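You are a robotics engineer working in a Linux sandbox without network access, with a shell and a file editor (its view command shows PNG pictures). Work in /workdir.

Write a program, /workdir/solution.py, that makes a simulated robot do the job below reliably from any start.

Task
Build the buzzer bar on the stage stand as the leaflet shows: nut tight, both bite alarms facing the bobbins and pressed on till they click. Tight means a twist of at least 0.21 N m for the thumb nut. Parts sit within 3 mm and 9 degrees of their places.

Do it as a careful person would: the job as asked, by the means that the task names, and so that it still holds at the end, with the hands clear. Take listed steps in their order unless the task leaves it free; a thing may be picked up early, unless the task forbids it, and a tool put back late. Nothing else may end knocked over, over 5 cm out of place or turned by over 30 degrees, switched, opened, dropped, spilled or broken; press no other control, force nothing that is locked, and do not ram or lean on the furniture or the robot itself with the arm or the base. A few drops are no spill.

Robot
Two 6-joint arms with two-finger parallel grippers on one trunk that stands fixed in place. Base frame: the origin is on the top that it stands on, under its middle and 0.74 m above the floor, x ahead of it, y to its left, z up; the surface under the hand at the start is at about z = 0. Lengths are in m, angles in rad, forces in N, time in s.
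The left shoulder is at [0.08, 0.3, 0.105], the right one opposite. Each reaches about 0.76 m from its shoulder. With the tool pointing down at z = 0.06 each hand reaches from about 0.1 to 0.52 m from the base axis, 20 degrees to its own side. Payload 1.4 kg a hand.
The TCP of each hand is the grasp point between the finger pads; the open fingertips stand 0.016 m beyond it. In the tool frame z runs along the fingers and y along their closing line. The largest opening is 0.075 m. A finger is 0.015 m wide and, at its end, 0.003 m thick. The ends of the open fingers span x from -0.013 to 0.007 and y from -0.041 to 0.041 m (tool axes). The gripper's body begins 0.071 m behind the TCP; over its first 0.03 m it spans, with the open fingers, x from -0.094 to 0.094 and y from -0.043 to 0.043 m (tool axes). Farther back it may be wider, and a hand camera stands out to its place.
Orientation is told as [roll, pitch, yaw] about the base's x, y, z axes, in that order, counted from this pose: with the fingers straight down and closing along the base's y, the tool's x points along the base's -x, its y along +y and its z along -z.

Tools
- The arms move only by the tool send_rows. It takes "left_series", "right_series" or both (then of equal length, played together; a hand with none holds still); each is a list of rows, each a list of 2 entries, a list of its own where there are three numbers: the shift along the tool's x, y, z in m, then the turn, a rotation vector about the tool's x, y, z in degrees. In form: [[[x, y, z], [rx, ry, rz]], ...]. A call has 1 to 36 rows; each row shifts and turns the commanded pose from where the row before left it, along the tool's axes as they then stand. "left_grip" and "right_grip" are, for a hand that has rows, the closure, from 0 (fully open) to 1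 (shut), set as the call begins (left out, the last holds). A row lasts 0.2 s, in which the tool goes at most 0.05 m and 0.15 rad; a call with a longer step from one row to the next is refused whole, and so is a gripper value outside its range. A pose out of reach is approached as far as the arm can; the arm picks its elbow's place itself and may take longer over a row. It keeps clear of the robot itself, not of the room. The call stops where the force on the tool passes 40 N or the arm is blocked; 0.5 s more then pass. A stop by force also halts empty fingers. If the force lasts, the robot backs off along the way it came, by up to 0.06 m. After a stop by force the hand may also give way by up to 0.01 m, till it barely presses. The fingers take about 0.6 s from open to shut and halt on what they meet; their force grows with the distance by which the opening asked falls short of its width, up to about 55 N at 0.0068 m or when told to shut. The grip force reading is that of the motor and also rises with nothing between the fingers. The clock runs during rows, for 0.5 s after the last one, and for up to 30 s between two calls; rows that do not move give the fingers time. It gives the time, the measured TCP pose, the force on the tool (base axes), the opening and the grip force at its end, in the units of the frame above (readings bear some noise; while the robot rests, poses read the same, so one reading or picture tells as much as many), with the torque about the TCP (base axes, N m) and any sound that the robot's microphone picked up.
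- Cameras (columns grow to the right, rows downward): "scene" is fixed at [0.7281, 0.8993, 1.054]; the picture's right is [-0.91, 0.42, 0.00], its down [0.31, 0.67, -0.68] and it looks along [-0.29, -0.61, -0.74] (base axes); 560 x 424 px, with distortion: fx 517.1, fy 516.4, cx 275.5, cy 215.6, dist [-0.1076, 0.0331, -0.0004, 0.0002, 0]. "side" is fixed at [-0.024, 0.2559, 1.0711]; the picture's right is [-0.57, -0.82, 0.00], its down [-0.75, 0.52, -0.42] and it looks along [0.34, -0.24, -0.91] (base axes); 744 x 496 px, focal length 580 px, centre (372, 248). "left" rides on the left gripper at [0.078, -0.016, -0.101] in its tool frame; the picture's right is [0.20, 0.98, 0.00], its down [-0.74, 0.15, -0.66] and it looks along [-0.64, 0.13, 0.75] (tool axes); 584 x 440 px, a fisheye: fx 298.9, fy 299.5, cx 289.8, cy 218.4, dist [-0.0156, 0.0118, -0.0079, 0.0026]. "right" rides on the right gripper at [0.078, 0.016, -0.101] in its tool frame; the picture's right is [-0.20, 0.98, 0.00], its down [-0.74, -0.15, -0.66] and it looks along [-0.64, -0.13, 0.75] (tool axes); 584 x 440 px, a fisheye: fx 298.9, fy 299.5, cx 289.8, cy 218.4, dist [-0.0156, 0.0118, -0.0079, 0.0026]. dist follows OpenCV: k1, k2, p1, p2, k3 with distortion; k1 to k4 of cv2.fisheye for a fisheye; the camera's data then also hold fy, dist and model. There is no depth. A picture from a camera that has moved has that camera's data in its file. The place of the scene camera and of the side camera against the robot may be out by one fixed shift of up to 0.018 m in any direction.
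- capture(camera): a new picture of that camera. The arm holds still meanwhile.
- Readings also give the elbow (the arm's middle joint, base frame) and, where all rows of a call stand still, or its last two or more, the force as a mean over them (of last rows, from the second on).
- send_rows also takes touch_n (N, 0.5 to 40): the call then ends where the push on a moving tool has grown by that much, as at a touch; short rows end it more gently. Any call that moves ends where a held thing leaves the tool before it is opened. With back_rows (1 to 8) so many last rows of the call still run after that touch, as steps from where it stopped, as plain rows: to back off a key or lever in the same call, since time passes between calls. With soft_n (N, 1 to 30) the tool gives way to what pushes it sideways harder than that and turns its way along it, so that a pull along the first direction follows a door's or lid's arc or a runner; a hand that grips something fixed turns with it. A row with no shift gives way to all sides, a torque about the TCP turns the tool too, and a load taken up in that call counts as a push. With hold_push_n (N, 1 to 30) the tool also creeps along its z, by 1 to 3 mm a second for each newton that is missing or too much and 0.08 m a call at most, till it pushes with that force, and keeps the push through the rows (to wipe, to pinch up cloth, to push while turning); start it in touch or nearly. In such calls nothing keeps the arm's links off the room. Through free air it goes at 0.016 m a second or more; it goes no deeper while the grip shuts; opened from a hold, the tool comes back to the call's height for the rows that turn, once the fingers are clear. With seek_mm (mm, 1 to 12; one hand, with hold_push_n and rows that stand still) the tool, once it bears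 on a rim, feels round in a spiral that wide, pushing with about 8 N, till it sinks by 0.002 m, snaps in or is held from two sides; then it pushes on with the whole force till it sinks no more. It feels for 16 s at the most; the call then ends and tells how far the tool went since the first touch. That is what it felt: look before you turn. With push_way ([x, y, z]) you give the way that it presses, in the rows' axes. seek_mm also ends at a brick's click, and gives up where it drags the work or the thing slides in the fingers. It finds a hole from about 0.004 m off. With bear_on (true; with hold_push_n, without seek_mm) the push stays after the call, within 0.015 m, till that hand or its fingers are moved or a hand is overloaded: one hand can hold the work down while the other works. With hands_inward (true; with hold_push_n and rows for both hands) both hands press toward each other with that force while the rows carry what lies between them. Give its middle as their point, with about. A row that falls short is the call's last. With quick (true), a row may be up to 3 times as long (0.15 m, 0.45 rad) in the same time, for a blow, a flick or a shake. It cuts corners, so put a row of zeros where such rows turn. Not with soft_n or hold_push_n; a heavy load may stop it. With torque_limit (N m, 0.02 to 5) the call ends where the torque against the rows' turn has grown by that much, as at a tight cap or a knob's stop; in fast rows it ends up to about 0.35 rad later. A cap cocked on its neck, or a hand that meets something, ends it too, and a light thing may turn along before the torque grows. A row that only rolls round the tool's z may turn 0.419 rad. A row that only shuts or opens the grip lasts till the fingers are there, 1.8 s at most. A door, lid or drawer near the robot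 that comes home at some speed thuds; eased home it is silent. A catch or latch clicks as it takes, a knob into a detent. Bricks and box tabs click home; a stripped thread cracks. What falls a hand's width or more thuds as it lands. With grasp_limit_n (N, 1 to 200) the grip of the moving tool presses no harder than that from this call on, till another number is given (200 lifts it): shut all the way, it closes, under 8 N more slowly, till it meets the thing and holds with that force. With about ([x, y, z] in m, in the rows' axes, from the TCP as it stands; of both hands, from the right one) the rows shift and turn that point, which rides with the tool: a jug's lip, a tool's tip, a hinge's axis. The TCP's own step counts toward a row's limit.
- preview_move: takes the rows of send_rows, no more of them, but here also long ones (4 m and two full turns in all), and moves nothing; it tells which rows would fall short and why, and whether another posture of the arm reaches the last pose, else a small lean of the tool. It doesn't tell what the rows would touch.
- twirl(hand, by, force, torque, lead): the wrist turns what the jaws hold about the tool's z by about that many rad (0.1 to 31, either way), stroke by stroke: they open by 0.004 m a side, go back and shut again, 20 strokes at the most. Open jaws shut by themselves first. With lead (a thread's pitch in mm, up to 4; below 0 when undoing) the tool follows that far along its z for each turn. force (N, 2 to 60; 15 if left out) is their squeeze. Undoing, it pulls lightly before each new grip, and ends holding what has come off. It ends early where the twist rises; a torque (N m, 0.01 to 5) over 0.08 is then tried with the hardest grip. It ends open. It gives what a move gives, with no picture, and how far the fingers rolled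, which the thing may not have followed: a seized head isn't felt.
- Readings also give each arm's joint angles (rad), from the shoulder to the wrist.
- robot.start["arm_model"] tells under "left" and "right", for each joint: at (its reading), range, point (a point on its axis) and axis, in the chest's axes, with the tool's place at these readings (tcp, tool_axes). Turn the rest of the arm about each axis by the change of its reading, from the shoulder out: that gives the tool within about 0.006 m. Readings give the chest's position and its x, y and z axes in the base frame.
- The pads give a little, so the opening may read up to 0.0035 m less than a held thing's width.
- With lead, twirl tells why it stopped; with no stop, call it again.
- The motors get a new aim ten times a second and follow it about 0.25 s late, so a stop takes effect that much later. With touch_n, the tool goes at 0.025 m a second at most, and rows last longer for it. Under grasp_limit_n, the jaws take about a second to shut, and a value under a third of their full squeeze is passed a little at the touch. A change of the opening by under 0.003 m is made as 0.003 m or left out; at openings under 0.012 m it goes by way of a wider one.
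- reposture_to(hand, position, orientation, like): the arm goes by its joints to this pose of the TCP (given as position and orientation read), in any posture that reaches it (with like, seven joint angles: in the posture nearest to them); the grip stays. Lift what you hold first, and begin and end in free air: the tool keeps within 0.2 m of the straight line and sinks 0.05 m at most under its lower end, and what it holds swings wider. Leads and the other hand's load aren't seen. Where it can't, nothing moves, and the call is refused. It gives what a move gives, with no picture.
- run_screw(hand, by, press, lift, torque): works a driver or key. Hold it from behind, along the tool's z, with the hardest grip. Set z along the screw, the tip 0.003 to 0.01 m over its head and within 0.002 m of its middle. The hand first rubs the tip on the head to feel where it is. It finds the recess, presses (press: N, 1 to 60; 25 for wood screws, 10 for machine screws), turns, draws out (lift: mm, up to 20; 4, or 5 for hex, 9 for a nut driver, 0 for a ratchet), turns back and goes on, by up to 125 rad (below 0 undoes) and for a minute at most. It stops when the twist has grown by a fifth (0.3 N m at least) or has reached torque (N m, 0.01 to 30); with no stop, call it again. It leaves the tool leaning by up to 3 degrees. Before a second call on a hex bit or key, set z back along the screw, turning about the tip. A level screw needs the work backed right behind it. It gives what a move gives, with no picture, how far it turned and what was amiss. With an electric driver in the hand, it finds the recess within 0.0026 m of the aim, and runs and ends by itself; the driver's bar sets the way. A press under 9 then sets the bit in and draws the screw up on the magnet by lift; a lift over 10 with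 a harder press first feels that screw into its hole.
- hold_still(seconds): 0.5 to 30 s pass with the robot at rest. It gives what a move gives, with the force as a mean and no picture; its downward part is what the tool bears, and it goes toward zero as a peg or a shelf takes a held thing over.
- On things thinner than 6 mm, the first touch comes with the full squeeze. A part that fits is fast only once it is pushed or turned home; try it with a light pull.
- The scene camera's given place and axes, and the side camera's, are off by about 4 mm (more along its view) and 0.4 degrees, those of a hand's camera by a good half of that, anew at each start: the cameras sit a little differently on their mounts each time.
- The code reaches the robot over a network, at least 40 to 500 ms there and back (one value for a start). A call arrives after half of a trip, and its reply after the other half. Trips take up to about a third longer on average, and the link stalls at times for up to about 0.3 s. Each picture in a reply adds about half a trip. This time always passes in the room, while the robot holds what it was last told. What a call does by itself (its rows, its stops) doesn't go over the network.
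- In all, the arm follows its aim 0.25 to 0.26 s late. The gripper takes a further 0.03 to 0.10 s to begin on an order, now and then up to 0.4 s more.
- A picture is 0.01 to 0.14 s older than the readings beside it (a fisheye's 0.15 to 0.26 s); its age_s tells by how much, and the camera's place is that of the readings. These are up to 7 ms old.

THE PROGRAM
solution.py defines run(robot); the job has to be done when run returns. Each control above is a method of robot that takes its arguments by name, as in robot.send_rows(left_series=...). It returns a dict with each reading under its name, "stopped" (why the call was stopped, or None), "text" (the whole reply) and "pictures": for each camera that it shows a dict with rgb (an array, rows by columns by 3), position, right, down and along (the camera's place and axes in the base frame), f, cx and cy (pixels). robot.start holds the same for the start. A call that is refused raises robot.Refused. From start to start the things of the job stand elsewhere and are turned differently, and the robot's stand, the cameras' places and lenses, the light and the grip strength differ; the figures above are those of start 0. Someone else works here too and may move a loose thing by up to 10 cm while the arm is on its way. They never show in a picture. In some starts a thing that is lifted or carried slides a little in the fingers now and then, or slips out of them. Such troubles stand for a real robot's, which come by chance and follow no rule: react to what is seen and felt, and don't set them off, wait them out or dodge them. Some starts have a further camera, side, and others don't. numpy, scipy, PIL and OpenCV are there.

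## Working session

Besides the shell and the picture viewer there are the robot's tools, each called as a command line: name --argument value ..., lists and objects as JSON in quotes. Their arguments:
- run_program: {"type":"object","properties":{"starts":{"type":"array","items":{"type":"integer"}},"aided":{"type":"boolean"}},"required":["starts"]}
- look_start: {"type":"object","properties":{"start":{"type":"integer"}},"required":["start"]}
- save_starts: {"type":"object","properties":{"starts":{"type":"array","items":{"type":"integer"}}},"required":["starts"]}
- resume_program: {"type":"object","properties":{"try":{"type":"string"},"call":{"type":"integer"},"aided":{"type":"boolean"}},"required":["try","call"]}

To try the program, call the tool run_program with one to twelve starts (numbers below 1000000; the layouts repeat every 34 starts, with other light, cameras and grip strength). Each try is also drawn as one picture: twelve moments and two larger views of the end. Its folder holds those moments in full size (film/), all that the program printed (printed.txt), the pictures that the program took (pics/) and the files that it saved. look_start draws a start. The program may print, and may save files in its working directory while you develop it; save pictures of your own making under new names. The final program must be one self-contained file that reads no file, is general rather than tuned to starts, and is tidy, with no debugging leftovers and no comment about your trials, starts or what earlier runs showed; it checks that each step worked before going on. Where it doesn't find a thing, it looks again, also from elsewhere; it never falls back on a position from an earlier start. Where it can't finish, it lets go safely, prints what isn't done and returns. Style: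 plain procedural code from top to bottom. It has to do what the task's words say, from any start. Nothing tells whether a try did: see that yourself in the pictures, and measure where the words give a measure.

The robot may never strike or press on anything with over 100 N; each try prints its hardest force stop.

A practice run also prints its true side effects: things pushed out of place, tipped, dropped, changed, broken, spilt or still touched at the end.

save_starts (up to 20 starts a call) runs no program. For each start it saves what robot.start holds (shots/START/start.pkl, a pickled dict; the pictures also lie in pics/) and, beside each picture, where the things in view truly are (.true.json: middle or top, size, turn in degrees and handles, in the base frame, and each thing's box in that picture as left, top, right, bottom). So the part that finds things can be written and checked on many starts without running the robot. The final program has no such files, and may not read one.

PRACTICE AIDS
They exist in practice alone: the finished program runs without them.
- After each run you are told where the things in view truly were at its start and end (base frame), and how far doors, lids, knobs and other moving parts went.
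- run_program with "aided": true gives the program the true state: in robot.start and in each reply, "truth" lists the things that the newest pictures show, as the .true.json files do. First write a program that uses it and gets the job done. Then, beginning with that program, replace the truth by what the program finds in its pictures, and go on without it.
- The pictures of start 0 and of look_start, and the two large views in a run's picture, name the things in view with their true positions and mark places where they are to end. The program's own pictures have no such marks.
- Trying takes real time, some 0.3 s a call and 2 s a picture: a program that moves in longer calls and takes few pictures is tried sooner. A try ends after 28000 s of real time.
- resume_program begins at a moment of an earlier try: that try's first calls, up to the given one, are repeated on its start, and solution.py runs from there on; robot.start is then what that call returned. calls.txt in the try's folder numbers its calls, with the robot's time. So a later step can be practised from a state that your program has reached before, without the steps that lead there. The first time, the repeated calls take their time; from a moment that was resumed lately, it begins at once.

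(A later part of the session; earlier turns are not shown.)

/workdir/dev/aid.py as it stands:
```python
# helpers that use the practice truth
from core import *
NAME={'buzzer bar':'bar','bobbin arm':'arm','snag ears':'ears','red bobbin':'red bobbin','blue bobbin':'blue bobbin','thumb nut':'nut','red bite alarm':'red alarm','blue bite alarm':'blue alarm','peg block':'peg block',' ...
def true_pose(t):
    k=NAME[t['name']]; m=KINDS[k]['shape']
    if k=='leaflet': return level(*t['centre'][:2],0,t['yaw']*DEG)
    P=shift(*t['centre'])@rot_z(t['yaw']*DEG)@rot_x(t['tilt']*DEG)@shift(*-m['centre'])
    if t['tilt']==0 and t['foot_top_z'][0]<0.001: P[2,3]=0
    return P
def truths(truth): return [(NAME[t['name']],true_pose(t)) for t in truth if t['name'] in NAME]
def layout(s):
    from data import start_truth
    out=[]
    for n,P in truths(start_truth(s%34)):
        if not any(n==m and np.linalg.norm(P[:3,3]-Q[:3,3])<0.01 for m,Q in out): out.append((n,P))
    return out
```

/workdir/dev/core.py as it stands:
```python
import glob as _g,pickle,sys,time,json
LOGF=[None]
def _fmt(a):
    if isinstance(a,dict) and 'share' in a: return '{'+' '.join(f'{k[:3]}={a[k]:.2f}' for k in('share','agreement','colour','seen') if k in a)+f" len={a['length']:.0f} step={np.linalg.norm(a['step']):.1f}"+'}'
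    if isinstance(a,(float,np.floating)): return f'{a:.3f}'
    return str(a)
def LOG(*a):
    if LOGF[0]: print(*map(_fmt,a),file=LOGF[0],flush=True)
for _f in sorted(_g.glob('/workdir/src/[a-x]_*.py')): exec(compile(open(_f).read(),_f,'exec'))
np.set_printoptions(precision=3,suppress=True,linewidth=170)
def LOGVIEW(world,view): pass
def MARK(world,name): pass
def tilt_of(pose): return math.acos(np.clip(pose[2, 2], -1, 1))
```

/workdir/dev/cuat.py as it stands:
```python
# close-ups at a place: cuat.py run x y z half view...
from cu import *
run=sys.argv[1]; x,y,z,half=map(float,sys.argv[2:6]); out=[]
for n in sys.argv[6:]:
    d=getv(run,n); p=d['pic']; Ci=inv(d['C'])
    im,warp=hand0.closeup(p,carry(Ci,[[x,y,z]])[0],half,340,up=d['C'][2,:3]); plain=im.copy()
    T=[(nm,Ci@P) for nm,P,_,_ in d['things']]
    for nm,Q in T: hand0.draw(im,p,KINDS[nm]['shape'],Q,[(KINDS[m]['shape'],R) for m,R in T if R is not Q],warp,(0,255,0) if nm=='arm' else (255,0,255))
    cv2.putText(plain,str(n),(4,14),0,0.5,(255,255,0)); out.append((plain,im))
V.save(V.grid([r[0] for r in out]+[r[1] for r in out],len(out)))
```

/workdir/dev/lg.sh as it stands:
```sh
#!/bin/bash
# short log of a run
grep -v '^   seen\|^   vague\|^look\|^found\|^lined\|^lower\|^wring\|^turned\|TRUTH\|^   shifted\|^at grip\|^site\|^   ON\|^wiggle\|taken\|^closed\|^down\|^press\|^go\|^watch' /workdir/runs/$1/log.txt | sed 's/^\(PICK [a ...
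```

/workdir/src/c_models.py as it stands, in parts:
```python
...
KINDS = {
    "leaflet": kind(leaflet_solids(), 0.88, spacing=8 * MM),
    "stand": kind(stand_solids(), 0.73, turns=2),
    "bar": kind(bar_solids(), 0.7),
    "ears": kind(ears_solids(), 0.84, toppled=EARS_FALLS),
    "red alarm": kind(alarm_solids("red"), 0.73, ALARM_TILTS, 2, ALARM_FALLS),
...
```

View /workdir/pics/a.png

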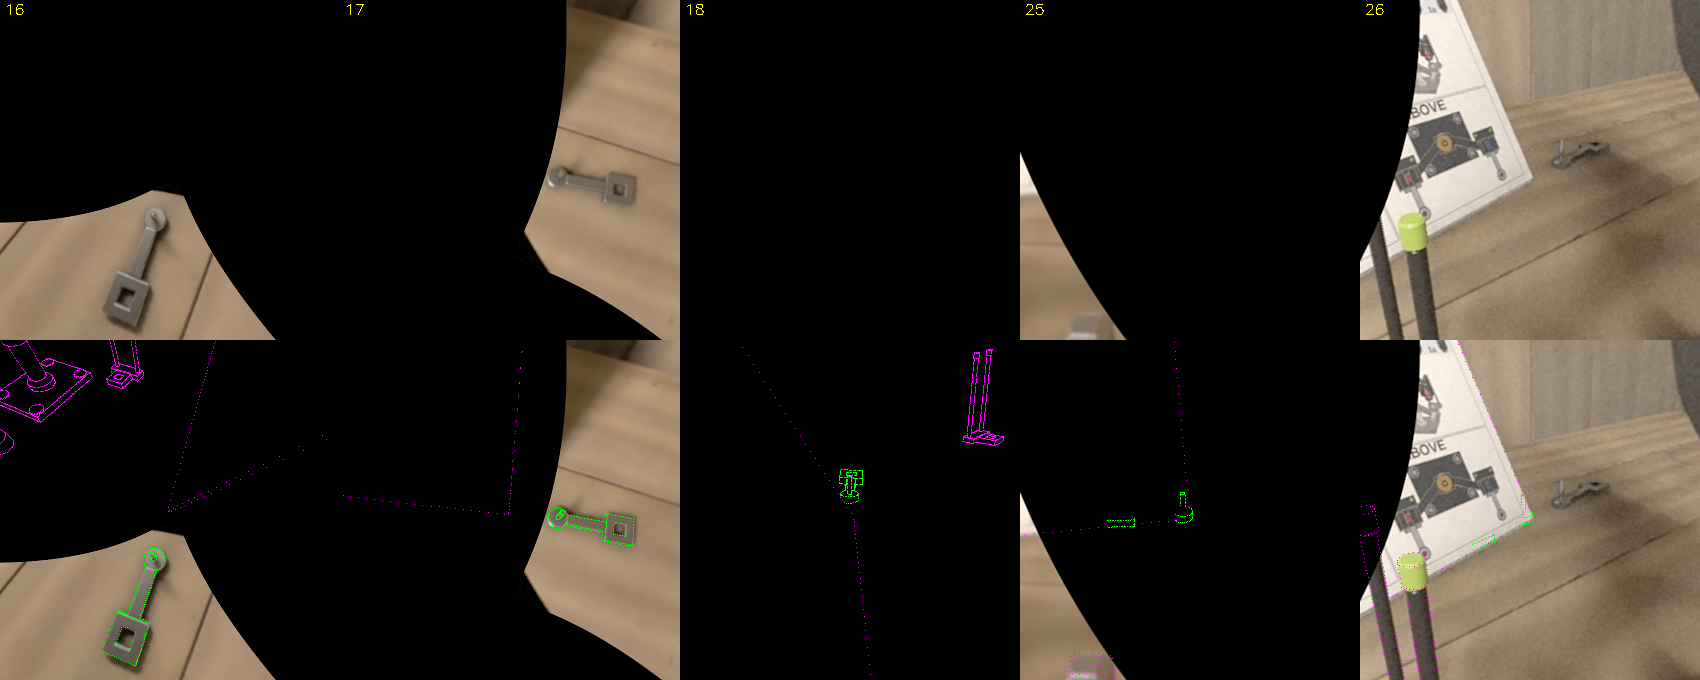

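```bash
cd /workdir && cat src/d_edges.py
```

```text
# ---------------------------------------------------------------- fitting a model to a picture

# Each paint against the table's colour: lightness, blueness and greenness, and how much they vary.
PAINT_TONE = np.array([[1.0, 0.0, 0.0], [0.2, 0.1, 0.0], [0.5, 0.3, 0.0], [1.0, 0.35, 0.0], [0.55, -0.7, -0.4],
                       [0.9, 1.3, -0.1], [0.7, -0.7, 0.25], [1.1, -0.3, 0.6], [1.45, 0.05, 0.05], [1.9, 0.7, 0.0],
                       [0.45, 0.25, 0.0]])
PAINT_SPREAD = np.array([[0.2, 0.05, 0.03], [0.1, 0.1, 0.03], [0.2, 0.15, 0.03], [0.7, 0.25, 0.05], [0.3, 0.3, 0.15],
                         [0.5, 0.5, 0.15], [0.5, 0.3, 0.1], [0.5, 0.4, 0.2], [0.2, 0.1, 0.06], [0.7, 0.4, 0.1],
                         [0.25, 0.15, 0.03]])
CHANNEL_GAIN = np.array([1.0, 1.3, 2.0], np.float32)


def pixel_rays(picture, step):
    rows, columns = picture["rgb"].shape[:2]
    grid = np.stack(np.meshgrid(np.arange(0, columns, step), np.arange(0, rows, step)), -1) + (step - 1) / 2
    return rays_of(picture, grid)


def make_view(picture, camera, blockers):
    """A picture's colours against the table's, and for each pixel how far the robot lets it see."""
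    rows, columns = picture["rgb"].shape[:2]
    rays = pixel_rays(picture, 4)
    ways = rays.reshape(-1, 3) @ camera[:3, :3].T
    free = np.minimum(cast(blockers, camera[:3, 3], ways)[0], 9).reshape(rays.shape[:2]).astype(np.float32)
    if picture.get("model") == "fisheye":
        free[rays[..., 2] < math.cos(1.0)] = 0
    small = cv2.resize(picture["rgb"], free.shape[::-1], interpolation=cv2.INTER_AREA).reshape(-1, 3).astype(np.float32)
    ground = camera[:2, 3] + ways[:, :2] * (camera[2, 3] / np.maximum(-ways[:, 2], 1e-3))[:, None]
    red, green, blue = small.T
    woody = (free.ravel() > 8) & (red > 1.1 * green) & (green > 1.08 * blue) & (blue > 0.33 * red) & (red > 30)
    near = woody & (np.linalg.norm(ground - [0.33, 0.08], axis=1) < 0.45)
    chosen = small[near] if near.sum() > 300 else small[woody] if woody.sum() > 50 else np.array([[130.0, 95.0, 65.0]])
    bright = chosen.sum(1)
    table = np.median(chosen / bright[:, None], axis=0) * np.median(bright)
    mix = np.array([[1, 1, 1], [-3, 0, 3], [-1.5, 3, -1.5]]) / 3 / table
    tone = cv2.transform(picture["rgb"].astype(np.float32), mix.astype(np.float32))
    free = cv2.resize(cv2.erode(free, np.ones((3, 3))), None, fx=4, fy=4, interpolation=cv2.INTER_NEAREST)
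    free = np.ascontiguousarray(free[:rows, :columns])
    free[:3] = free[-3:] = free[:, :3] = free[:, -3:] = 0
    return dict(picture=picture, tone=tone, free=free, blurred={})


def blurred(view, scale):
    scale = 0.7 * 1.5 ** round(math.log(max(scale, 0.7) / 0.7, 1.5))
    if scale not in view["blurred"]:
        view["blurred"][scale] = cv2.GaussianBlur(view["tone"], (0, 0), scale)
    return view["blurred"][scale]


def outline(view, shape, pose, others, most):
    """The edge samples that a model at this pose (in the camera's frame) should show, and what they should look like."""
    picture, axes = view["picture"], pose[:3, :3]
    at = carry(pose, shape["at"])
    first, second = (((shape[key] @ axes.T) * at).sum(1) < 0 for key in ("first", "second"))
    keep = np.flatnonzero(np.where(shape["kind"] == 1, first != second, first | second))
    pixel = project(picture, at[keep])
    along = (project(picture, at[keep] + 1e-4 * shape["way"][keep] @ axes.T) - pixel) / 1e-4
    length = np.linalg.norm(along, axis=1) * shape["length"][keep]
    stride = max(length.sum() / (2.5 * most), 2.0)
    some = np.flatnonzero(np.diff(np.floor(np.cumsum(length) / stride), prepend=0) > 0)
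    keep, pixel, across = keep[some], pixel[some], unit(along[some])[:, ::-1] * [1, -1]
    span = np.maximum(length[some], stride)
    distance = np.linalg.norm(at[keep], axis=1)
    rays = rays_of(picture, np.vstack([pixel, pixel - 1.5 * across, pixel + 1.5 * across]))
    depth, paint, which = (a.reshape(3, -1) for a in cast([(shape, pose)] + others, np.zeros(3), rays))
    hidden = (depth[0] < distance - 2 * MM) | ((depth[1:] < distance - 6 * MM) & (which[1:] > 0)).any(0)
    same, own = paint[1] == paint[2], shape["paint"][shape["owner"][keep]]
    thin = (which[1:] != 0).all(0)
    step = np.abs(np.minimum(depth[1], 9) - np.minimum(depth[2], 9)) > 3 * MM
    weight = np.where(same, np.where(own == PAINT["steel"], np.where(step, 0.5, 0.35), 0.15), 1.0)
    weight[same & np.isin(own, [PAINT["black"], PAINT["hand"]])] = 0
    dull = np.isin(paint[1:], [PAINT["black"], PAINT["grey"], PAINT["hand"]]).all(0)
    weight[dull & ~same] = 0.3
    weight[shape["kind"][keep] == 2] = 0.4
    shown = ~hidden & ~thin & (weight > 0)
    contrast = PAINT_TONE[paint[2]] - PAINT_TONE[paint[1]]
    sure = np.abs(contrast) > np.hypot(PAINT_SPREAD[paint[1]], PAINT_SPREAD[paint[2]])
    sign = np.where(sure, np.sign(contrast), 0)
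    loose = np.where(sure, 0, np.where(sure[:, 1:].any(1, keepdims=True), [0.45, 0.3, 0.3], [0.8, 0.6, 0.3]))
    fields = dict(index=keep, at=shape["at"][keep], across=across, weight=weight, span=span,
                  sign=(sign * CHANNEL_GAIN).astype(np.float32), loose=(loose * CHANNEL_GAIN).astype(np.float32))
    return {key: value[shown] for key, value in fields.items()}


def edge_strength(before, after, sign, loose):
    change = after - before
    wanted = np.maximum(change * sign, 0) + np.abs(change) * loose
    return np.sqrt((wanted * wanted).sum(-1)) / (0.35 + 0.5 * np.abs(before[..., 0] + after[..., 0]))


def moved(pose, steps):
    """Poses after small steps (n, 6): a shift, and a turn about the pose's origin, both in the outer frame's axes."""
    poses = np.tile(pose, (len(steps), 1, 1))
    poses[:, :3, :3] = Rotation.from_rotvec(steps[:, 3:]).as_matrix() @ pose[:3, :3]
    poses[:, :3, 3] += steps[:, :3]
    return poses


def pixel_slopes(picture, pose, points):
    """Pixels of a model's points and their derivatives (n, 2, 6) by a small step of the pose."""
    at = carry(pose, points)
    pixel = project(picture, at)
    by_shift = np.stack([(project(picture, at + 1e-5 * e) - pixel) / 1e-5 for e in np.eye(3)], -1)
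    return pixel, np.concatenate([by_shift, np.cross((at - pose[:3, 3])[:, None], by_shift)], -1)


def root_of(cov):
    values, vectors = np.linalg.eigh(cov)
    return vectors * np.sqrt(np.maximum(values, 1e-14))


def rate_poses(view, marks, poses, scale):
    """How well the picture's edges agree with the marks at each pose, from 0 to 1."""
    at = carry(poses, marks["at"]).astype(np.float32)
    pixel = project(view["picture"], at)
    image, reach = blurred(view, 0.6 * scale), marks["across"] * max(scale, 1.3)
    strength = edge_strength(sample(image, pixel - reach), sample(image, pixel + reach), marks["sign"], marks["loose"])
    seen = sample(view["free"], pixel) > np.linalg.norm(at, axis=-1)
    return np.where(seen, strength ** 2 / (strength ** 2 + 0.22 ** 2), 0.35) @ marks["weight"] / marks["weight"].sum()


def search_steps(view, marks, pose, root, rng):
    """The few best steps, in units of the prior's root, found from coarse to fine."""
    slopes = pixel_slopes(view["picture"], pose, marks["at"])[1] @ root
    values, vectors = np.linalg.eigh(np.einsum("nij,nik->jk", slopes, slopes) / len(slopes))
    spread = np.sqrt(np.maximum(values, 1e-9))
    if spread.max() < 1.5:
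        return [np.zeros(6)]
    size = np.ptp(project(view["picture"], carry(pose, marks["at"])), axis=0).max()
    scale = float(np.clip(spread.max() / 2.5, 1.5, np.clip(size / 14, 2, 7)))
    count = int(np.clip(8 * np.prod(np.maximum(1, 2 * spread / scale)), 150, 3000))
    tries = np.vstack([np.zeros(6), rng.normal(size=(count, 6)) * 1.3]) * np.where(spread > 0.4 * scale, 1, 0.2)
    while True:
        marks_won = rate_poses(view, marks, moved(pose, tries @ (root @ vectors).T), scale) - 0.004 * (tries ** 2).sum(1)
        best = []
        for k in np.argsort(-marks_won)[:200]:
            if len(best) < (6 if scale > 3 else 3) and all(np.linalg.norm((tries[k] - b) * spread) > 1.7 * scale for b in best):
                best.append(tries[k])
        if scale < 1.6:
            return [vectors @ b for b in best]
        reach = 1 / np.sqrt(1 + (spread / (0.7 * scale)) ** 2)
        tries = np.vstack([best] + [b + rng.normal(size=(70, 6)) * reach for b in best])
        scale = max(1.5, scale / 1.5)


def find_edges(view, marks, pose, reach):
    """For each mark: the places (pixels along its normal) and strengths of the edges near it, and its slopes."""
    pixel, slopes = pixel_slopes(view["picture"], pose, marks["at"])
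    across = marks["across"]
    places = np.arange(-reach - 1, reach + 1.25, 0.5)
    line = pixel[:, None] + places[:, None] * across[:, None]
    sideways = across[:, None, ::-1] * [1.3, -1.3]
    profile = sum(sample(blurred(view, 0.7), line + k * sideways) for k in (-1, 0, 1)) / 3
    before, after, sign, loose = profile[:, :-4], profile[:, 4:], marks["sign"][:, None], marks["loose"][:, None]
    strength = edge_strength(before, after, sign, loose)
    steep = strength * (0.35 + 0.5 * np.abs(before[..., 0] + after[..., 0]))
    a, b, c = steep[:, :-2], steep[:, 1:-1], steep[:, 2:]
    peak = (b > a) & (b >= c)
    places = places[3:-3] + np.where(peak, 0.25 * (a - c) / np.minimum(a - 2 * b + c, -1e-9), 0)
    distance = np.linalg.norm(carry(pose, marks["at"]), axis=1)
    seen = sample(view["free"], pixel) > distance
    return places, np.where(peak, strength[:, 1:-1], 0), np.einsum("ni,nij->nj", across, slopes), seen


def match_edges(places, strengths, expected, width):
    """Where each mark's edge most likely lies, and how surely."""
    power = strengths ** 2 / (strengths ** 2 + 0.25 ** 2) * np.maximum(strengths - 0.04, 0)
    odds = power * np.exp(-0.5 * ((places - expected[:, None]) / width) ** 2)
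    total = odds.sum(1) + 1e-12
    return (odds * places).sum(1) / total, total / (total + 0.012)


def polish(view, shape, pose, others, root, step):
    """Refines a step on the edges; tells the share of the edges found and what they say about the step."""
    for reach, widths in ((6, (2.5, 1.8, 1.3, 1.0)), (4, (1.2, 0.9, 0.8, 0.8))):
        now = moved(pose, (root @ step)[None])[0]
        marks = outline(view, shape, now, others, 350)
        if len(marks["at"]) < 8:
            return None
        places, strengths, slopes, seen = find_edges(view, marks, now, reach)
        slopes, start = slopes @ root, step
        worth = marks["weight"] * seen * np.minimum(marks["span"], 10)
        for width in widths:
            found, sure = match_edges(places, strengths, slopes @ (step - start), width)
            weights = worth * sure / 10 / 0.6 ** 2
            facts = slopes.T @ (slopes * weights[:, None])
            pull = slopes.T @ (weights * (found + slopes @ start))
            step = np.linalg.solve(facts + np.eye(6), pull)
    if worth.sum() < 12:
        return None
    share = worth @ sure / worth.sum()
    whole = marks["weight"] @ np.minimum(marks["span"], 10)
    return dict(step=step, facts=facts, pull=pull, share=share, length=worth.sum(), seen=worth.sum() / whole,
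                merit=(share - 0.5) * math.sqrt(worth.sum() / whole) - 0.004 * step @ step,
                pose=moved(pose, (root @ step)[None])[0])


def fit_model(view, shape, pose, others, root, rng):
    """The best fit of a model near a pose in the camera's frame; the root tells how far it may be off."""
    marks = outline(view, shape, pose, others, 90)
    if len(marks["at"]) < 8:
        return None
    fits = [polish(view, shape, pose, others, root, step) for step in search_steps(view, marks, pose, root, rng)]
    return max((fit for fit in fits if fit), key=lambda fit: fit["merit"], default=None)


# ---------------------------------------------------------------- telling paints apart

# Each paint's log lightness, blueness and greenness against the table near it, and how much they vary.
PAINT_HUE = np.array([[-0.05, 0.0, 0.0], [-1.9, 0.1, -0.02], [-1.0, 0.2, -0.02], [-0.25, 0.26, -0.04], [-0.9, -1.1, -0.5],
                      [-0.8, 1.1, -0.28], [-0.85, -0.87, 0.23], [0.0, -0.25, 0.45], [0.3, 0.02, 0.02], [0.6, 0.41, -0.07]])
PAINT_RANGE = np.array([[0.16, 0.05, 0.018], [0.65, 0.25, 0.06], [0.6, 0.22, 0.045], [0.55, 0.17, 0.035], [0.7, 0.45, 0.18],
                        [0.7, 0.4, 0.11], [0.45, 0.25, 0.08], [0.45, 0.22, 0.12], [0.13, 0.06, 0.018], [0.4, 0.09, 0.025]])


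def evidence(view):
    """For each paint, how strongly each pixel speaks for it (up to 1) or against it (down to -1)."""
    if "evidence" not in view:
        tone = blurred(view, 0.7)
        light = np.maximum(tone[..., 0], 0.02)
        hue = [np.log(light), tone[..., 1] / (light + 0.1), tone[..., 2] / (light + 0.1)]
        woody = np.float32((np.abs(hue[1]) < 0.1) & (np.abs(hue[0] + 0.3) < 0.9))
        small = [cv2.resize(a, None, fx=0.125, fy=0.125, interpolation=cv2.INTER_AREA) for a in (hue[0] * woody, woody)]
        ground = cv2.GaussianBlur(small[0], (0, 0), 6) / (cv2.GaussianBlur(small[1], (0, 0), 6) + 0.02)
        hue[0] = hue[0] - cv2.resize(ground, light.shape[::-1])
        odds = np.array([-sum(2.5 * np.log1p(((a - m) / (2 * s)) ** 2) + math.log(s) for a, m, s in zip(hue, mean.tolist(), spread.tolist()))
                         for mean, spread in zip(PAINT_HUE, PAINT_RANGE)])
        odds[0] = np.maximum(odds[0], odds[PAINT["wood"]] - 2)
        odds[STEEL] = np.maximum(odds[STEEL], odds[PAINT["paper"]] - 1)
        rival = np.maximum(odds[0], odds.max(0) - 3)
        view["evidence"] = np.clip((odds - rival) / 2, -1, 1)
        view["evidence"][0] = np.clip((odds[0] - odds[1:].max(0)) / 2, -1, 1)
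    return view["evidence"]


def agreement(view, shape, pose, others):
    """How well the colours agree, from -1 to 1, where a model at this pose (in the camera's frame) would show:
    over all of it, and on the paints that tell it from its like."""
    corners = project(view["picture"], carry(pose, shape["points"]))
    low, high = np.maximum(corners.min(0), 0), np.minimum(corners.max(0), np.array(view["free"].shape[::-1]) - 1)
    pixels = np.stack(np.meshgrid(*np.linspace(low, high, 48).T), -1).reshape(-1, 2)
    depth, paint, which = cast([(shape, pose)] + others, np.zeros(3), rays_of(view["picture"], pixels))
    shown = (which == 0) & (sample(view["free"], pixels) > depth)
    if shown.sum() < 12:
        return 0.0, 0.0
    columns, rows = np.round(pixels[shown]).astype(int).T
    marks, paint = evidence(view)[:, rows, columns], paint[shown]
    weights = np.bincount(paint)[paint] ** -0.5
    side = 1.0 * (paint == RED) - (paint == BLUE)
    colour = side @ (np.maximum(marks[RED], 0) - np.maximum(marks[BLUE], 0)) / (np.abs(side).sum() + 10)
    return weights @ marks[paint, np.arange(len(paint))] / weights.sum(), colour


def facing(view, pose, others):
    """How strongly the bright knobs and letters bear out (up to 1) or deny (down to -1) that an alarm at this pose
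    (in the camera's frame) is the right way round."""
    toward = unit(carry(pose, [[0, 0, 0.04]])[0]) @ pose[:3, 1]
    at = carry(pose, np.stack(np.meshgrid(np.arange(-16, 17), -13.7 * np.sign(toward), np.arange(22, 57)), -1)[0] * MM)
    pixels, distance = project(view["picture"], at), np.linalg.norm(at, axis=-1)
    free = np.minimum(sample(view["free"], pixels), cast(others, np.zeros(3), unit(at).reshape(-1, 3))[0].reshape(distance.shape))
    if abs(toward) < 0.3 or distance.mean() > 0.4 or (free > distance)[3:-3, 4:-4].mean() < 0.9:
        return 0.0
    face = np.log(sample(blurred(view, 0.7), pixels)[..., 0] + 0.08)
    bright = cv2.morphologyEx(face, cv2.MORPH_TOPHAT, np.ones((13, 13)))[4:-4, 5:-5]
    return toward * np.clip((min(np.percentile(half, 90) for half in np.split(bright, [12])) - 0.3) / 0.2, -1, 1)
```

```bash
cd /workdir/dev && cat > foundstat.py <<'E'
import re,glob,sys
from aid import *
rows=[]
for f in sorted(sum((glob.glob(f'/workdir/runs/{r}*/log.txt') for r in sys.argv[1:]),[])):
    s=int(f.split('start')[1].split('/')[0]); T=layout(s); late=False
    for l in open(f):
        if l.startswith('PICK'): late=True
        m=re.match(r'found ([a-z ]+) \[(.*?)\] \[(.*?)\] (\S+) \{sha=(\S+) agr=(\S+) col=(\S+) see=(\S+) len=(\S+) step=(\S+)\}',l)
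        if m and m[1] not in('stand',):
            p=np.array(m[2].split(),float); d=min([np.linalg.norm(P[:2,3]-p[:2]) for n,P in T if n==m[1]]+[9])
            rows.append((f.split('/')[3],late,m[1],d,*map(float,m.groups()[3:]),p))
for r in rows:
    if r[3]>0.06 and r[2]!='peg block': print(r[0],'late' if r[1] else '',r[2],'%.2f'%r[3],'mark %.2f'%(r[4]-1-r[5]),*r[5:])
for n in KINDS:
    a=np.array([r[9] for r in rows if r[2]==n and r[3]<=0.06])
    if len(a): print(n,len(a),np.percentile(a,[0,10,25,50]))
E
python3 foundstat.py 018 019 020
```

```text
018_start18  leaflet 0.07 mark 0.53 0.91 0.97 0.0 0.87 611.0 3.4 [ 0.65  -0.072 -1.597]
018_start18 late nut 0.13 mark 0.71 0.9 0.98 0.0 1.0 114.0 0.9 [ 0.502 -0.134 -0.784]
018_start39  leaflet 0.30 mark 0.60 0.92 0.97 0.0 0.72 314.0 4.6 [ 0.819  0.451 -2.873]
018_start39  arm 0.38 mark 0.56 0.57 0.67 0.0 1.0 95.0 1.5 [0.638 0.427 1.723]
018_start67 late ears 0.07 mark 0.66 0.94 0.74 0.0 1.0 353.0 0.6 [ 0.291 -0.212 -3.074]
019_start104  bar 0.06 mark 0.49 0.71 0.93 0.0 0.76 774.0 0.8 [ 0.189  0.061 -1.417]
019_start105  red alarm 0.11 mark 0.59 0.91 0.75 0.79 1.0 181.0 5.1 [ 0.674  0.137 -1.981]
019_start105  red alarm 0.10 mark 0.54 0.82 0.8 0.84 0.67 171.0 3.7 [ 0.635  0.143 -2.286]
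019_start105  red alarm 0.08 mark 0.65 0.88 0.79 0.82 1.0 199.0 3.2 [ 0.592  0.131 -2.185]
019_start105  red bobbin 0.08 mark 0.56 0.82 0.77 0.71 0.98 157.0 1.5 [ 0.418  0.117 -2.149]
019_start105  arm 0.08 mark 0.78 0.64 0.76 0.0 1.0 202.0 1.9 [ 0.374  0.434 -0.236]
019_start105  arm 0.43 mark 0.43 0.57 0.75 0.0 0.89 110.0 2.7 [0.652 0.696 3.496]
019_start105  arm 0.26 mark 0.68 0.45 0.9 0.0 1.0 369.0 1.6 [ 0.328  0.104 -0.702]
019_start105 late red alarm 0.07 mark 0.66 0.75 0.88 0.45 1.0 314.0 1.9 [ 0.558 -0.002 -2.625]
019_start105 late arm 0.36 mark 0.70 0.52 0.99 0.0 1.0 46.0 0.9 [ 0.627 -0.125 -2.335]
019_start105 late arm 0.39 mark 0.55 0.58 0.57 0.0 1.0 123.0 4.3 [ 0.656 -0.179  0.589]
019_start105 late red bobbin 0.06 mark 0.75 0.87 0.79 0.74 1.0 140.0 1.4 [ 0.404  0.102 -2.573]
019_start105 late arm 0.07 mark 0.60 0.8 0.94 0.0 1.0 98.0 1.5 [ 0.35   0.407 -0.123]
019_start105 late red alarm 0.55 mark 0.33 0.93 0.6 0.69 0.7 136.0 1.9 [0.245 0.459 2.674]
019_start105 late red bobbin 0.06 mark 0.64 0.82 0.72 0.81 1.0 167.0 2.0 [ 0.416  0.104 -2.307]
019_start105 late arm 0.06 mark 0.73 0.9 0.84 0.0 0.83 405.0 1.0 [ 0.208 -0.183 -2.808]
019_start105 late red bobbin 0.06 mark 0.73 0.85 0.82 0.79 1.0 187.0 1.4 [ 0.409  0.102 -0.351]
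019_start105 late arm 0.35 mark 0.53 0.76 1.0 0.0 1.0 84.0 2.1 [0.408 0.7   0.243]
019_start105 late red alarm 0.45 mark 0.33 0.94 0.72 0.79 1.0 310.0 3.7 [ 0.298  0.375 -2.381]
019_start105 late arm 0.07 mark 0.59 0.59 0.79 0.0 1.0 225.0 1.2 [ 0.432  0.296 -2.274]
019_start105 late arm 0.16 mark 0.65 0.76 0.97 0.0 1.0 298.0 3.3 [ 0.198 -0.024  3.887]
019_start105 late arm 0.34 mark 0.38 0.76 0.94 0.0 0.67 79.0 1.7 [0.688 0.532 1.639]
019_start106  blue bobbin 0.19 mark 0.56 0.71 0.89 0.96 1.0 56.0 2.3 [ 0.499 -0.433  0.055]
019_start106 late ears 0.20 mark 0.47 0.89 0.94 0.0 0.69 739.0 0.9 [ 0.187 -0.136 -0.169]
019_start106 late red bobbin 0.24 mark 0.60 0.73 0.65 0.94 0.78 211.0 2.1 [ 0.24  -0.018 -1.701]
019_start107  leaflet 0.06 mark 0.60 0.97 0.96 0.0 0.76 551.0 3.3 [ 0.597  0.191 -1.397]
019_start107 late red alarm 0.71 mark 0.79 0.88 0.93 0.92 0.93 474.0 0.6 [ 0.186 -0.208 -2.058]
019_start109  leaflet 0.06 mark 0.59 0.97 0.96 0.0 0.77 656.0 4.1 [ 0.534 -0.121 -2.171]
019_start134 late nut 0.15 mark 0.56 0.93 0.87 0.0 1.0 160.0 2.1 [ 0.441  0.21  -0.025]
019_start134 late arm 0.10 mark 0.89 0.84 0.96 0.0 1.0 439.0 2.5 [ 0.329  0.386 -2.306]
019_start134 late arm 0.17 mark 0.78 0.61 0.69 0.0 1.0 514.0 3.4 [ 0.177  0.058 -2.945]
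020_start110  arm 0.57 mark 0.68 0.7 0.77 0.0 1.0 73.0 1.5 [ 0.662  0.659 -2.441]
020_start110  arm 0.58 mark 0.59 0.68 0.62 0.0 1.0 68.0 3.9 [0.696 0.617 0.276]
020_start110  arm 0.58 mark 0.69 0.7 0.72 0.0 1.0 79.0 1.3 [ 0.663  0.662 -2.352]
020_start110  arm 0.59 mark 0.69 0.69 0.66 0.0 1.0 72.0 2.5 [ 0.722  0.58  -2.749]
020_start111 late arm 0.50 mark 0.35 0.81 0.79 0.0 1.0 67.0 3.0 [ 0.6    0.659 -3.29 ]
020_start111 late arm 0.31 mark 0.62 0.74 0.98 0.0 1.0 94.0 2.1 [ 0.52  -0.118  2.299]
020_start112 late blue bobbin 0.09 mark 0.72 0.74 0.8 0.94 1.0 276.0 1.0 [ 0.51  -0.053 -2.141]
020_start113  arm 0.33 mark 0.39 0.69 1.0 0.0 1.0 69.0 1.7 [0.61  0.318 2.014]
020_start113  arm 0.26 mark 0.58 0.82 0.99 0.0 1.0 48.0 2.8 [ 0.54   0.31  -0.033]
020_start113 late arm 0.16 mark 0.63 0.58 0.94 0.0 1.0 52.0 0.9 [ 0.614 -0.034  0.124]
020_start113 late arm 0.12 mark 0.48 0.62 0.93 0.0 1.0 114.0 3.4 [ 0.625 -0.079 -2.75 ]
020_start113 late arm 0.13 mark 0.51 0.74 0.0 0.0 1.0 81.0 2.8 [ 0.625 -0.07   2.043]
020_start113 late arm 0.12 mark 0.49 0.65 0.9 0.0 1.0 112.0 4.4 [ 0.631 -0.08  -2.732]
020_start114 late red alarm 0.52 mark 0.65 0.89 0.78 0.94 0.88 287.0 2.4 [ 0.077 -0.152 -2.537]
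020_start114 late blue alarm 0.11 mark 0.81 0.73 0.85 0.93 1.0 548.0 2.4 [ 0.277 -0.403 -2.953]
020_start115  nut 0.06 mark 0.89 0.88 0.95 0.0 1.0 49.0 0.5 [ 0.421 -0.226  2.709]
020_start118 late blue bobbin 0.37 mark 0.80 0.71 0.71 0.97 1.0 602.0 1.8 [ 0.281  0.342 -1.099]
020_start119  leaflet 0.31 mark 0.46 0.97 0.95 0.0 0.69 556.0 4.9 [ 0.764 -0.453 -2.507]
020_start121 late arm 0.10 mark 0.65 0.66 0.62 0.0 1.0 481.0 1.2 [ 0.383  0.345 -0.122]
leaflet 28 [469.   525.3  572.75 653.  ]
bar 30 [326. 328. 455. 554.]
ears 65 [118.  289.2 359.  381. ]
red alarm 36 [139.   211.   219.75 268.  ]
blue alarm 34 [169.  214.2 246.  296. ]
peg block 71 [ 73.  109.  128.5 187. ]
nut 37 [50. 52. 58. 67.]
red bobbin 43 [ 95.  105.8 122.  148. ]
blue bobbin 39 [ 85.  113.4 144.5 166. ]
arm 67 [ 92.  144.4 157.  192. ]
```

```bash
cd /workdir && bash dev/lg.sh 020_start114 130 | sed -n '/step red alarm/,$p' | grep -v unclear | head -70; cd dev; grep -n '^look' ../runs/020_start111/log.txt | awk -F: '$1>560 && $1<700' | tr '\n' ' '; python3 cuat.py 020_start111 0.229 -0.04 0.01 0.06 62 63 64 65 66
```

```text
MARK step red alarm 294 638.100 look 81
PICK red alarm right 0.195 [0.408 0.213 0.019]
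PUT red alarm [ 0.178 -0.037  0.   ]
HEARD 305 thud
HALT stopped in row 15 (right hand): the held thing left the tool; the commanded pose is now the measured one [] [-1.6, 0.4, -0.4]
LOST red alarm
PICK red alarm right 0.286 [ 0.062 -0.129  0.031]
PUT red alarm [ 0.204 -0.151  0.013]
hint peg block [ 0.256  0.36  -1.032] [0. 0. 1.] 1.207 {sha=0.60 agr=0.38 col=0.00 see=0.96 len=154 step=2.2}
PICK red alarm left 0.038 [ 0.203 -0.106  0.02 ]
PUT red alarm [0.298 0.147 0.   ]
PICK red alarm right 0.116 [0.302 0.145 0.055]
FIT red alarm 0.357
MARK lined 367 838.600 look 105
SITS red alarm True [ 0.028 -0.419  3.632] [ 0.486  0.09  -0.229]
HEARD 378 snap
SEATED red alarm True [ 0.006 -0.022  0.361] [0.095 0.147 0.913]
MARK step blue alarm 382 857.700 look 107
PICK blue alarm right 0.054 [ 0.334 -0.359  0.02 ]
hint peg block [0.186 0.583 0.058] [0. 0. 1.] 1.071 {sha=0.69 agr=0.64 col=0.00 see=1.00 len=86 step=2.0}
PUT blue alarm [ 0.297 -0.38   0.   ]
PICK blue alarm right 0.226 [ 0.3   -0.373  0.055]
pick: not there [-0.009 -0.002  0.005  0.007  0.002 -0.011]
PICK blue alarm right 0.892 [ 0.295 -0.381  0.043]
FIT blue alarm inf
PUT blue alarm [ 0.294 -0.383  0.   ]
hint peg block [ 0.264 -0.38   1.525] [0. 0. 1.] 1.026 {sha=0.61 agr=0.49 col=0.00 see=1.00 len=367 step=3.7}
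hint blue alarm [ 0.265 -0.403  0.449] [ 0.     0.993 -0.122] 1.185 {sha=0.64 agr=0.65 col=0.89 see=0.96 len=544 step=2.2}
hint peg block [ 0.272 -0.389  1.917] [0. 0. 1.] 1.215 {sha=0.61 agr=0.45 col=0.00 see=1.00 len=478 step=1.9}
hint peg block [ 0.281 -0.389  1.736] [0. 0. 1.] 1.124 {sha=0.62 agr=0.40 col=0.00 see=1.00 len=293 step=3.6}
PICK blue alarm right 0.066 [ 0.282 -0.436  0.025]
PUT blue alarm [ 0.366 -0.348  0.017]
PICK blue alarm right 0.068 [ 0.377 -0.382  0.016]
PUT blue alarm [ 0.175 -0.128  0.014]
PICK blue alarm left 0.078 [ 0.181 -0.089  0.016]
PUT blue alarm [0.211 0.137 0.014]
PICK blue alarm left 0.120 [0.171 0.135 0.016]
FIT blue alarm 0.398
MARK lined 498 1103.400 look 144
SITS blue alarm True [0.305 2.273 1.716] [ 0.569 -0.431  0.269]
FIT blue alarm 0.721
MARK lined 526 1146.400 look 150
SITS blue alarm True [-0.262  2.081  3.106] [ 0.502 -0.071  0.347]
FIT blue alarm 0.621
MARK lined 554 1184.200 look 156
SITS blue alarm True [-0.013  2.325  2.887] [-1.009  0.591  0.661]
      8 PUT blue alarm None
MARK FAILED 588 1218.700 look 164
      4 PUT blue alarm None
HALT None ['row 9 (row 9: the arm would meet the other arm; short by 0.012 m and 0.087 rad)'] [0.3, -0.6, -1.3]
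END cpu 264.882
567:look 56 right 586:look 57 left 597:look 58 right 610:look 59 right 619:look 60 right 630:look 61 right 644:look 62 right 656:look 63 right 659:look 64 left 669:look 65 left 678:look 66 left 692:look 67 left 
```

View /workdir/pics/a.png

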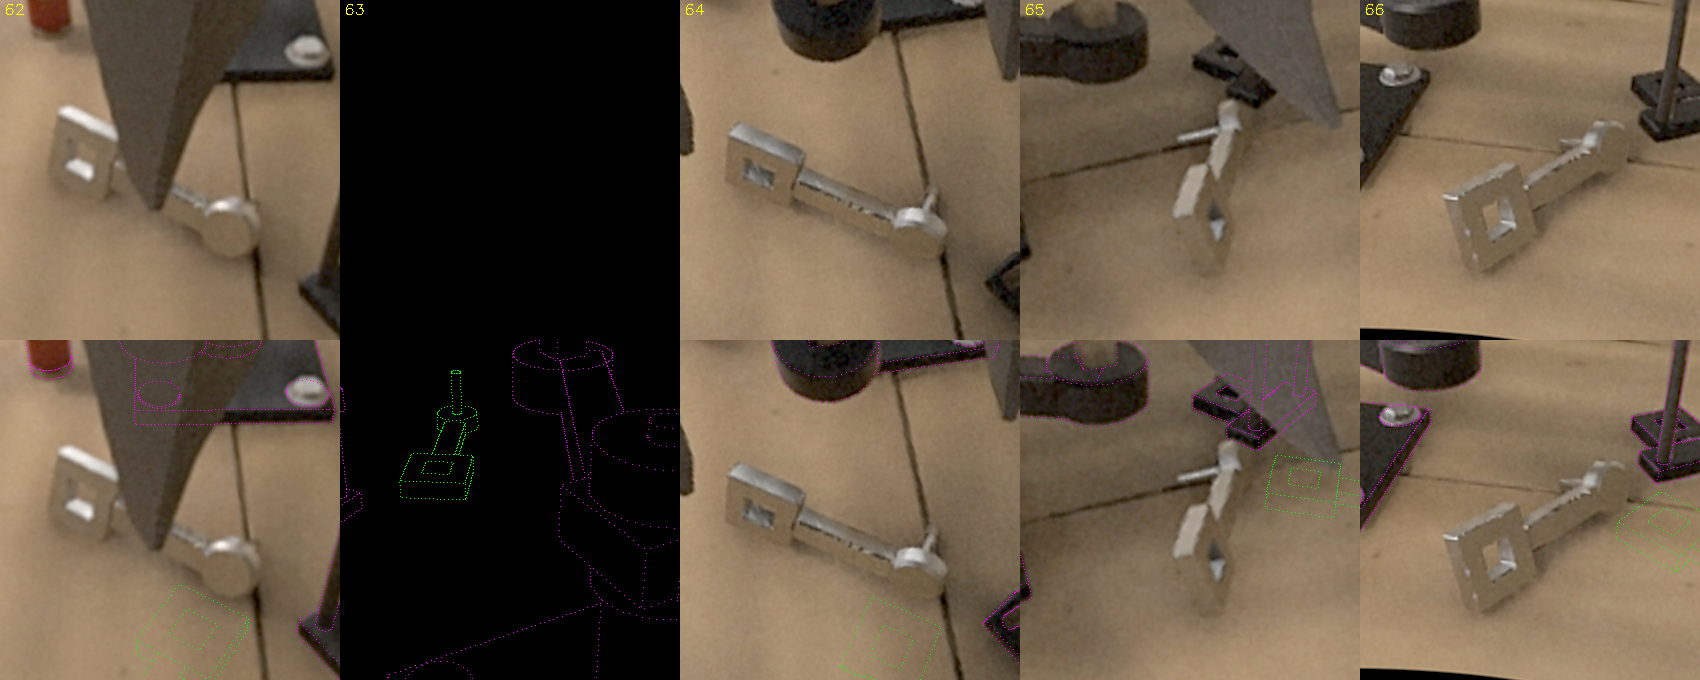

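```bash
cd /workdir && sed -n '/FIT blue alarm 0.398/,/FIT blue alarm 0.721/p' runs/020_start114/log.txt | grep -v 'seen [a-ac-z]\|seen bar\|seen blue bob\|vague' | cut -c1-150 | head -60; cd dev; python3 cu.py 020_start114 'blue alarm' 144 143 145 146 -h 0.06 -n 400
```

```text
FIT blue alarm 0.398
go left 0.773
watch 0.620 0.875 0.949 0.203
go right 1.663
look 141 left
   seen blue alarm True 0.753 192.024 0.117 2.533 {sha=0.85 agr=0.48 col=0.91 see=0.77 len=639 step=1.6}
look 142 right
   seen blue alarm True 0.681 118.689 -0.043 1.374 {sha=0.68 agr=0.54 col=0.00 see=0.79 len=295 step=1.0}
lined [ 0.866  0.857 19.179 -5.286  5.593 -5.487]
look 143 left
   seen blue alarm True 0.765 191.947 0.104 2.536 {sha=0.84 agr=0.47 col=0.91 see=0.76 len=620 step=1.1}
look 144 right
   seen blue alarm True 0.657 110.572 -0.054 1.167 {sha=0.67 agr=0.53 col=0.00 see=0.81 len=285 step=1.5}
lined [ 0.241  0.169 14.582  0.105 -0.684 -3.554]
MARK lined 498 1103.400 look 144
lower 10.600 [ 0.449  0.454  9.75  -0.51   0.017 -3.999] [-0.2, 0.3, -0.1]
lower 6.600 [ 0.226  1.412  5.46   0.821 -1.072 -0.347] [-1.0, 7.8, 0.6]
lower 1.000 [ 0.189  1.18   1.938  4.883 -5.884  1.444] [-0.8, -0.5, 1.4]
look 145 left
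   seen blue alarm True 0.765 190.931 0.117 2.509 {sha=0.85 agr=0.45 col=0.91 see=0.72 len=437 step=1.0}
SITS blue alarm True [0.305 2.273 1.716] [ 0.569 -0.431  0.269]
press 0.002 [ 0.208  2.538  2.099 16.314 -6.4   20.405] [-1.7, 4.9, 1.3]
press 0.005 [  0.179   2.862   1.483  23.62  -22.762  26.528] [-0.1, -3.0, 5.2]
press 0.008 [  0.047   3.603   0.944  28.574 -28.237  27.308] [-0.5, 1.0, 5.1]
press 0.011 [  0.47    3.242   0.565  30.22  -31.539  32.134] [-0.3, 2.6, 6.9]
press 0.014 [  0.638   3.467   0.082  36.528 -32.519  36.804] [-1.1, 2.5, 9.4]
press 0.017 [  0.552   3.586  -0.641  39.949 -31.99   36.527] [-1.9, 1.6, 11.2]
press 0.020 [  0.648   3.666  -0.938  42.319 -31.528  38.317] [-2.4, 2.1, 12.3]
press 0.023 [  0.682   4.268  -1.347  45.243 -31.776  39.153] [-1.7, 3.1, 14.4]
press 0.026 [  1.023   4.273  -1.879  47.82  -37.245  38.259] [-0.9, 0.5, 16.5]
press 0.029 [  1.227   4.582  -2.065  50.712 -39.693  41.228] [-1.8, 2.4, 17.5]
press 0.032 [  1.467   5.131  -2.463  54.479 -42.79   43.227] [-2.0, 2.6, 18.1]
press 0.035 [  1.949   5.417  -3.272  58.681 -52.113  44.516] [-0.7, 3.3, 20.9]
look 146 left
   seen blue alarm True 0.771 190.395 0.104 3.532 {sha=0.84 agr=0.44 col=0.90 see=0.76 len=638 step=1.4}
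FIT blue alarm 0.721
```

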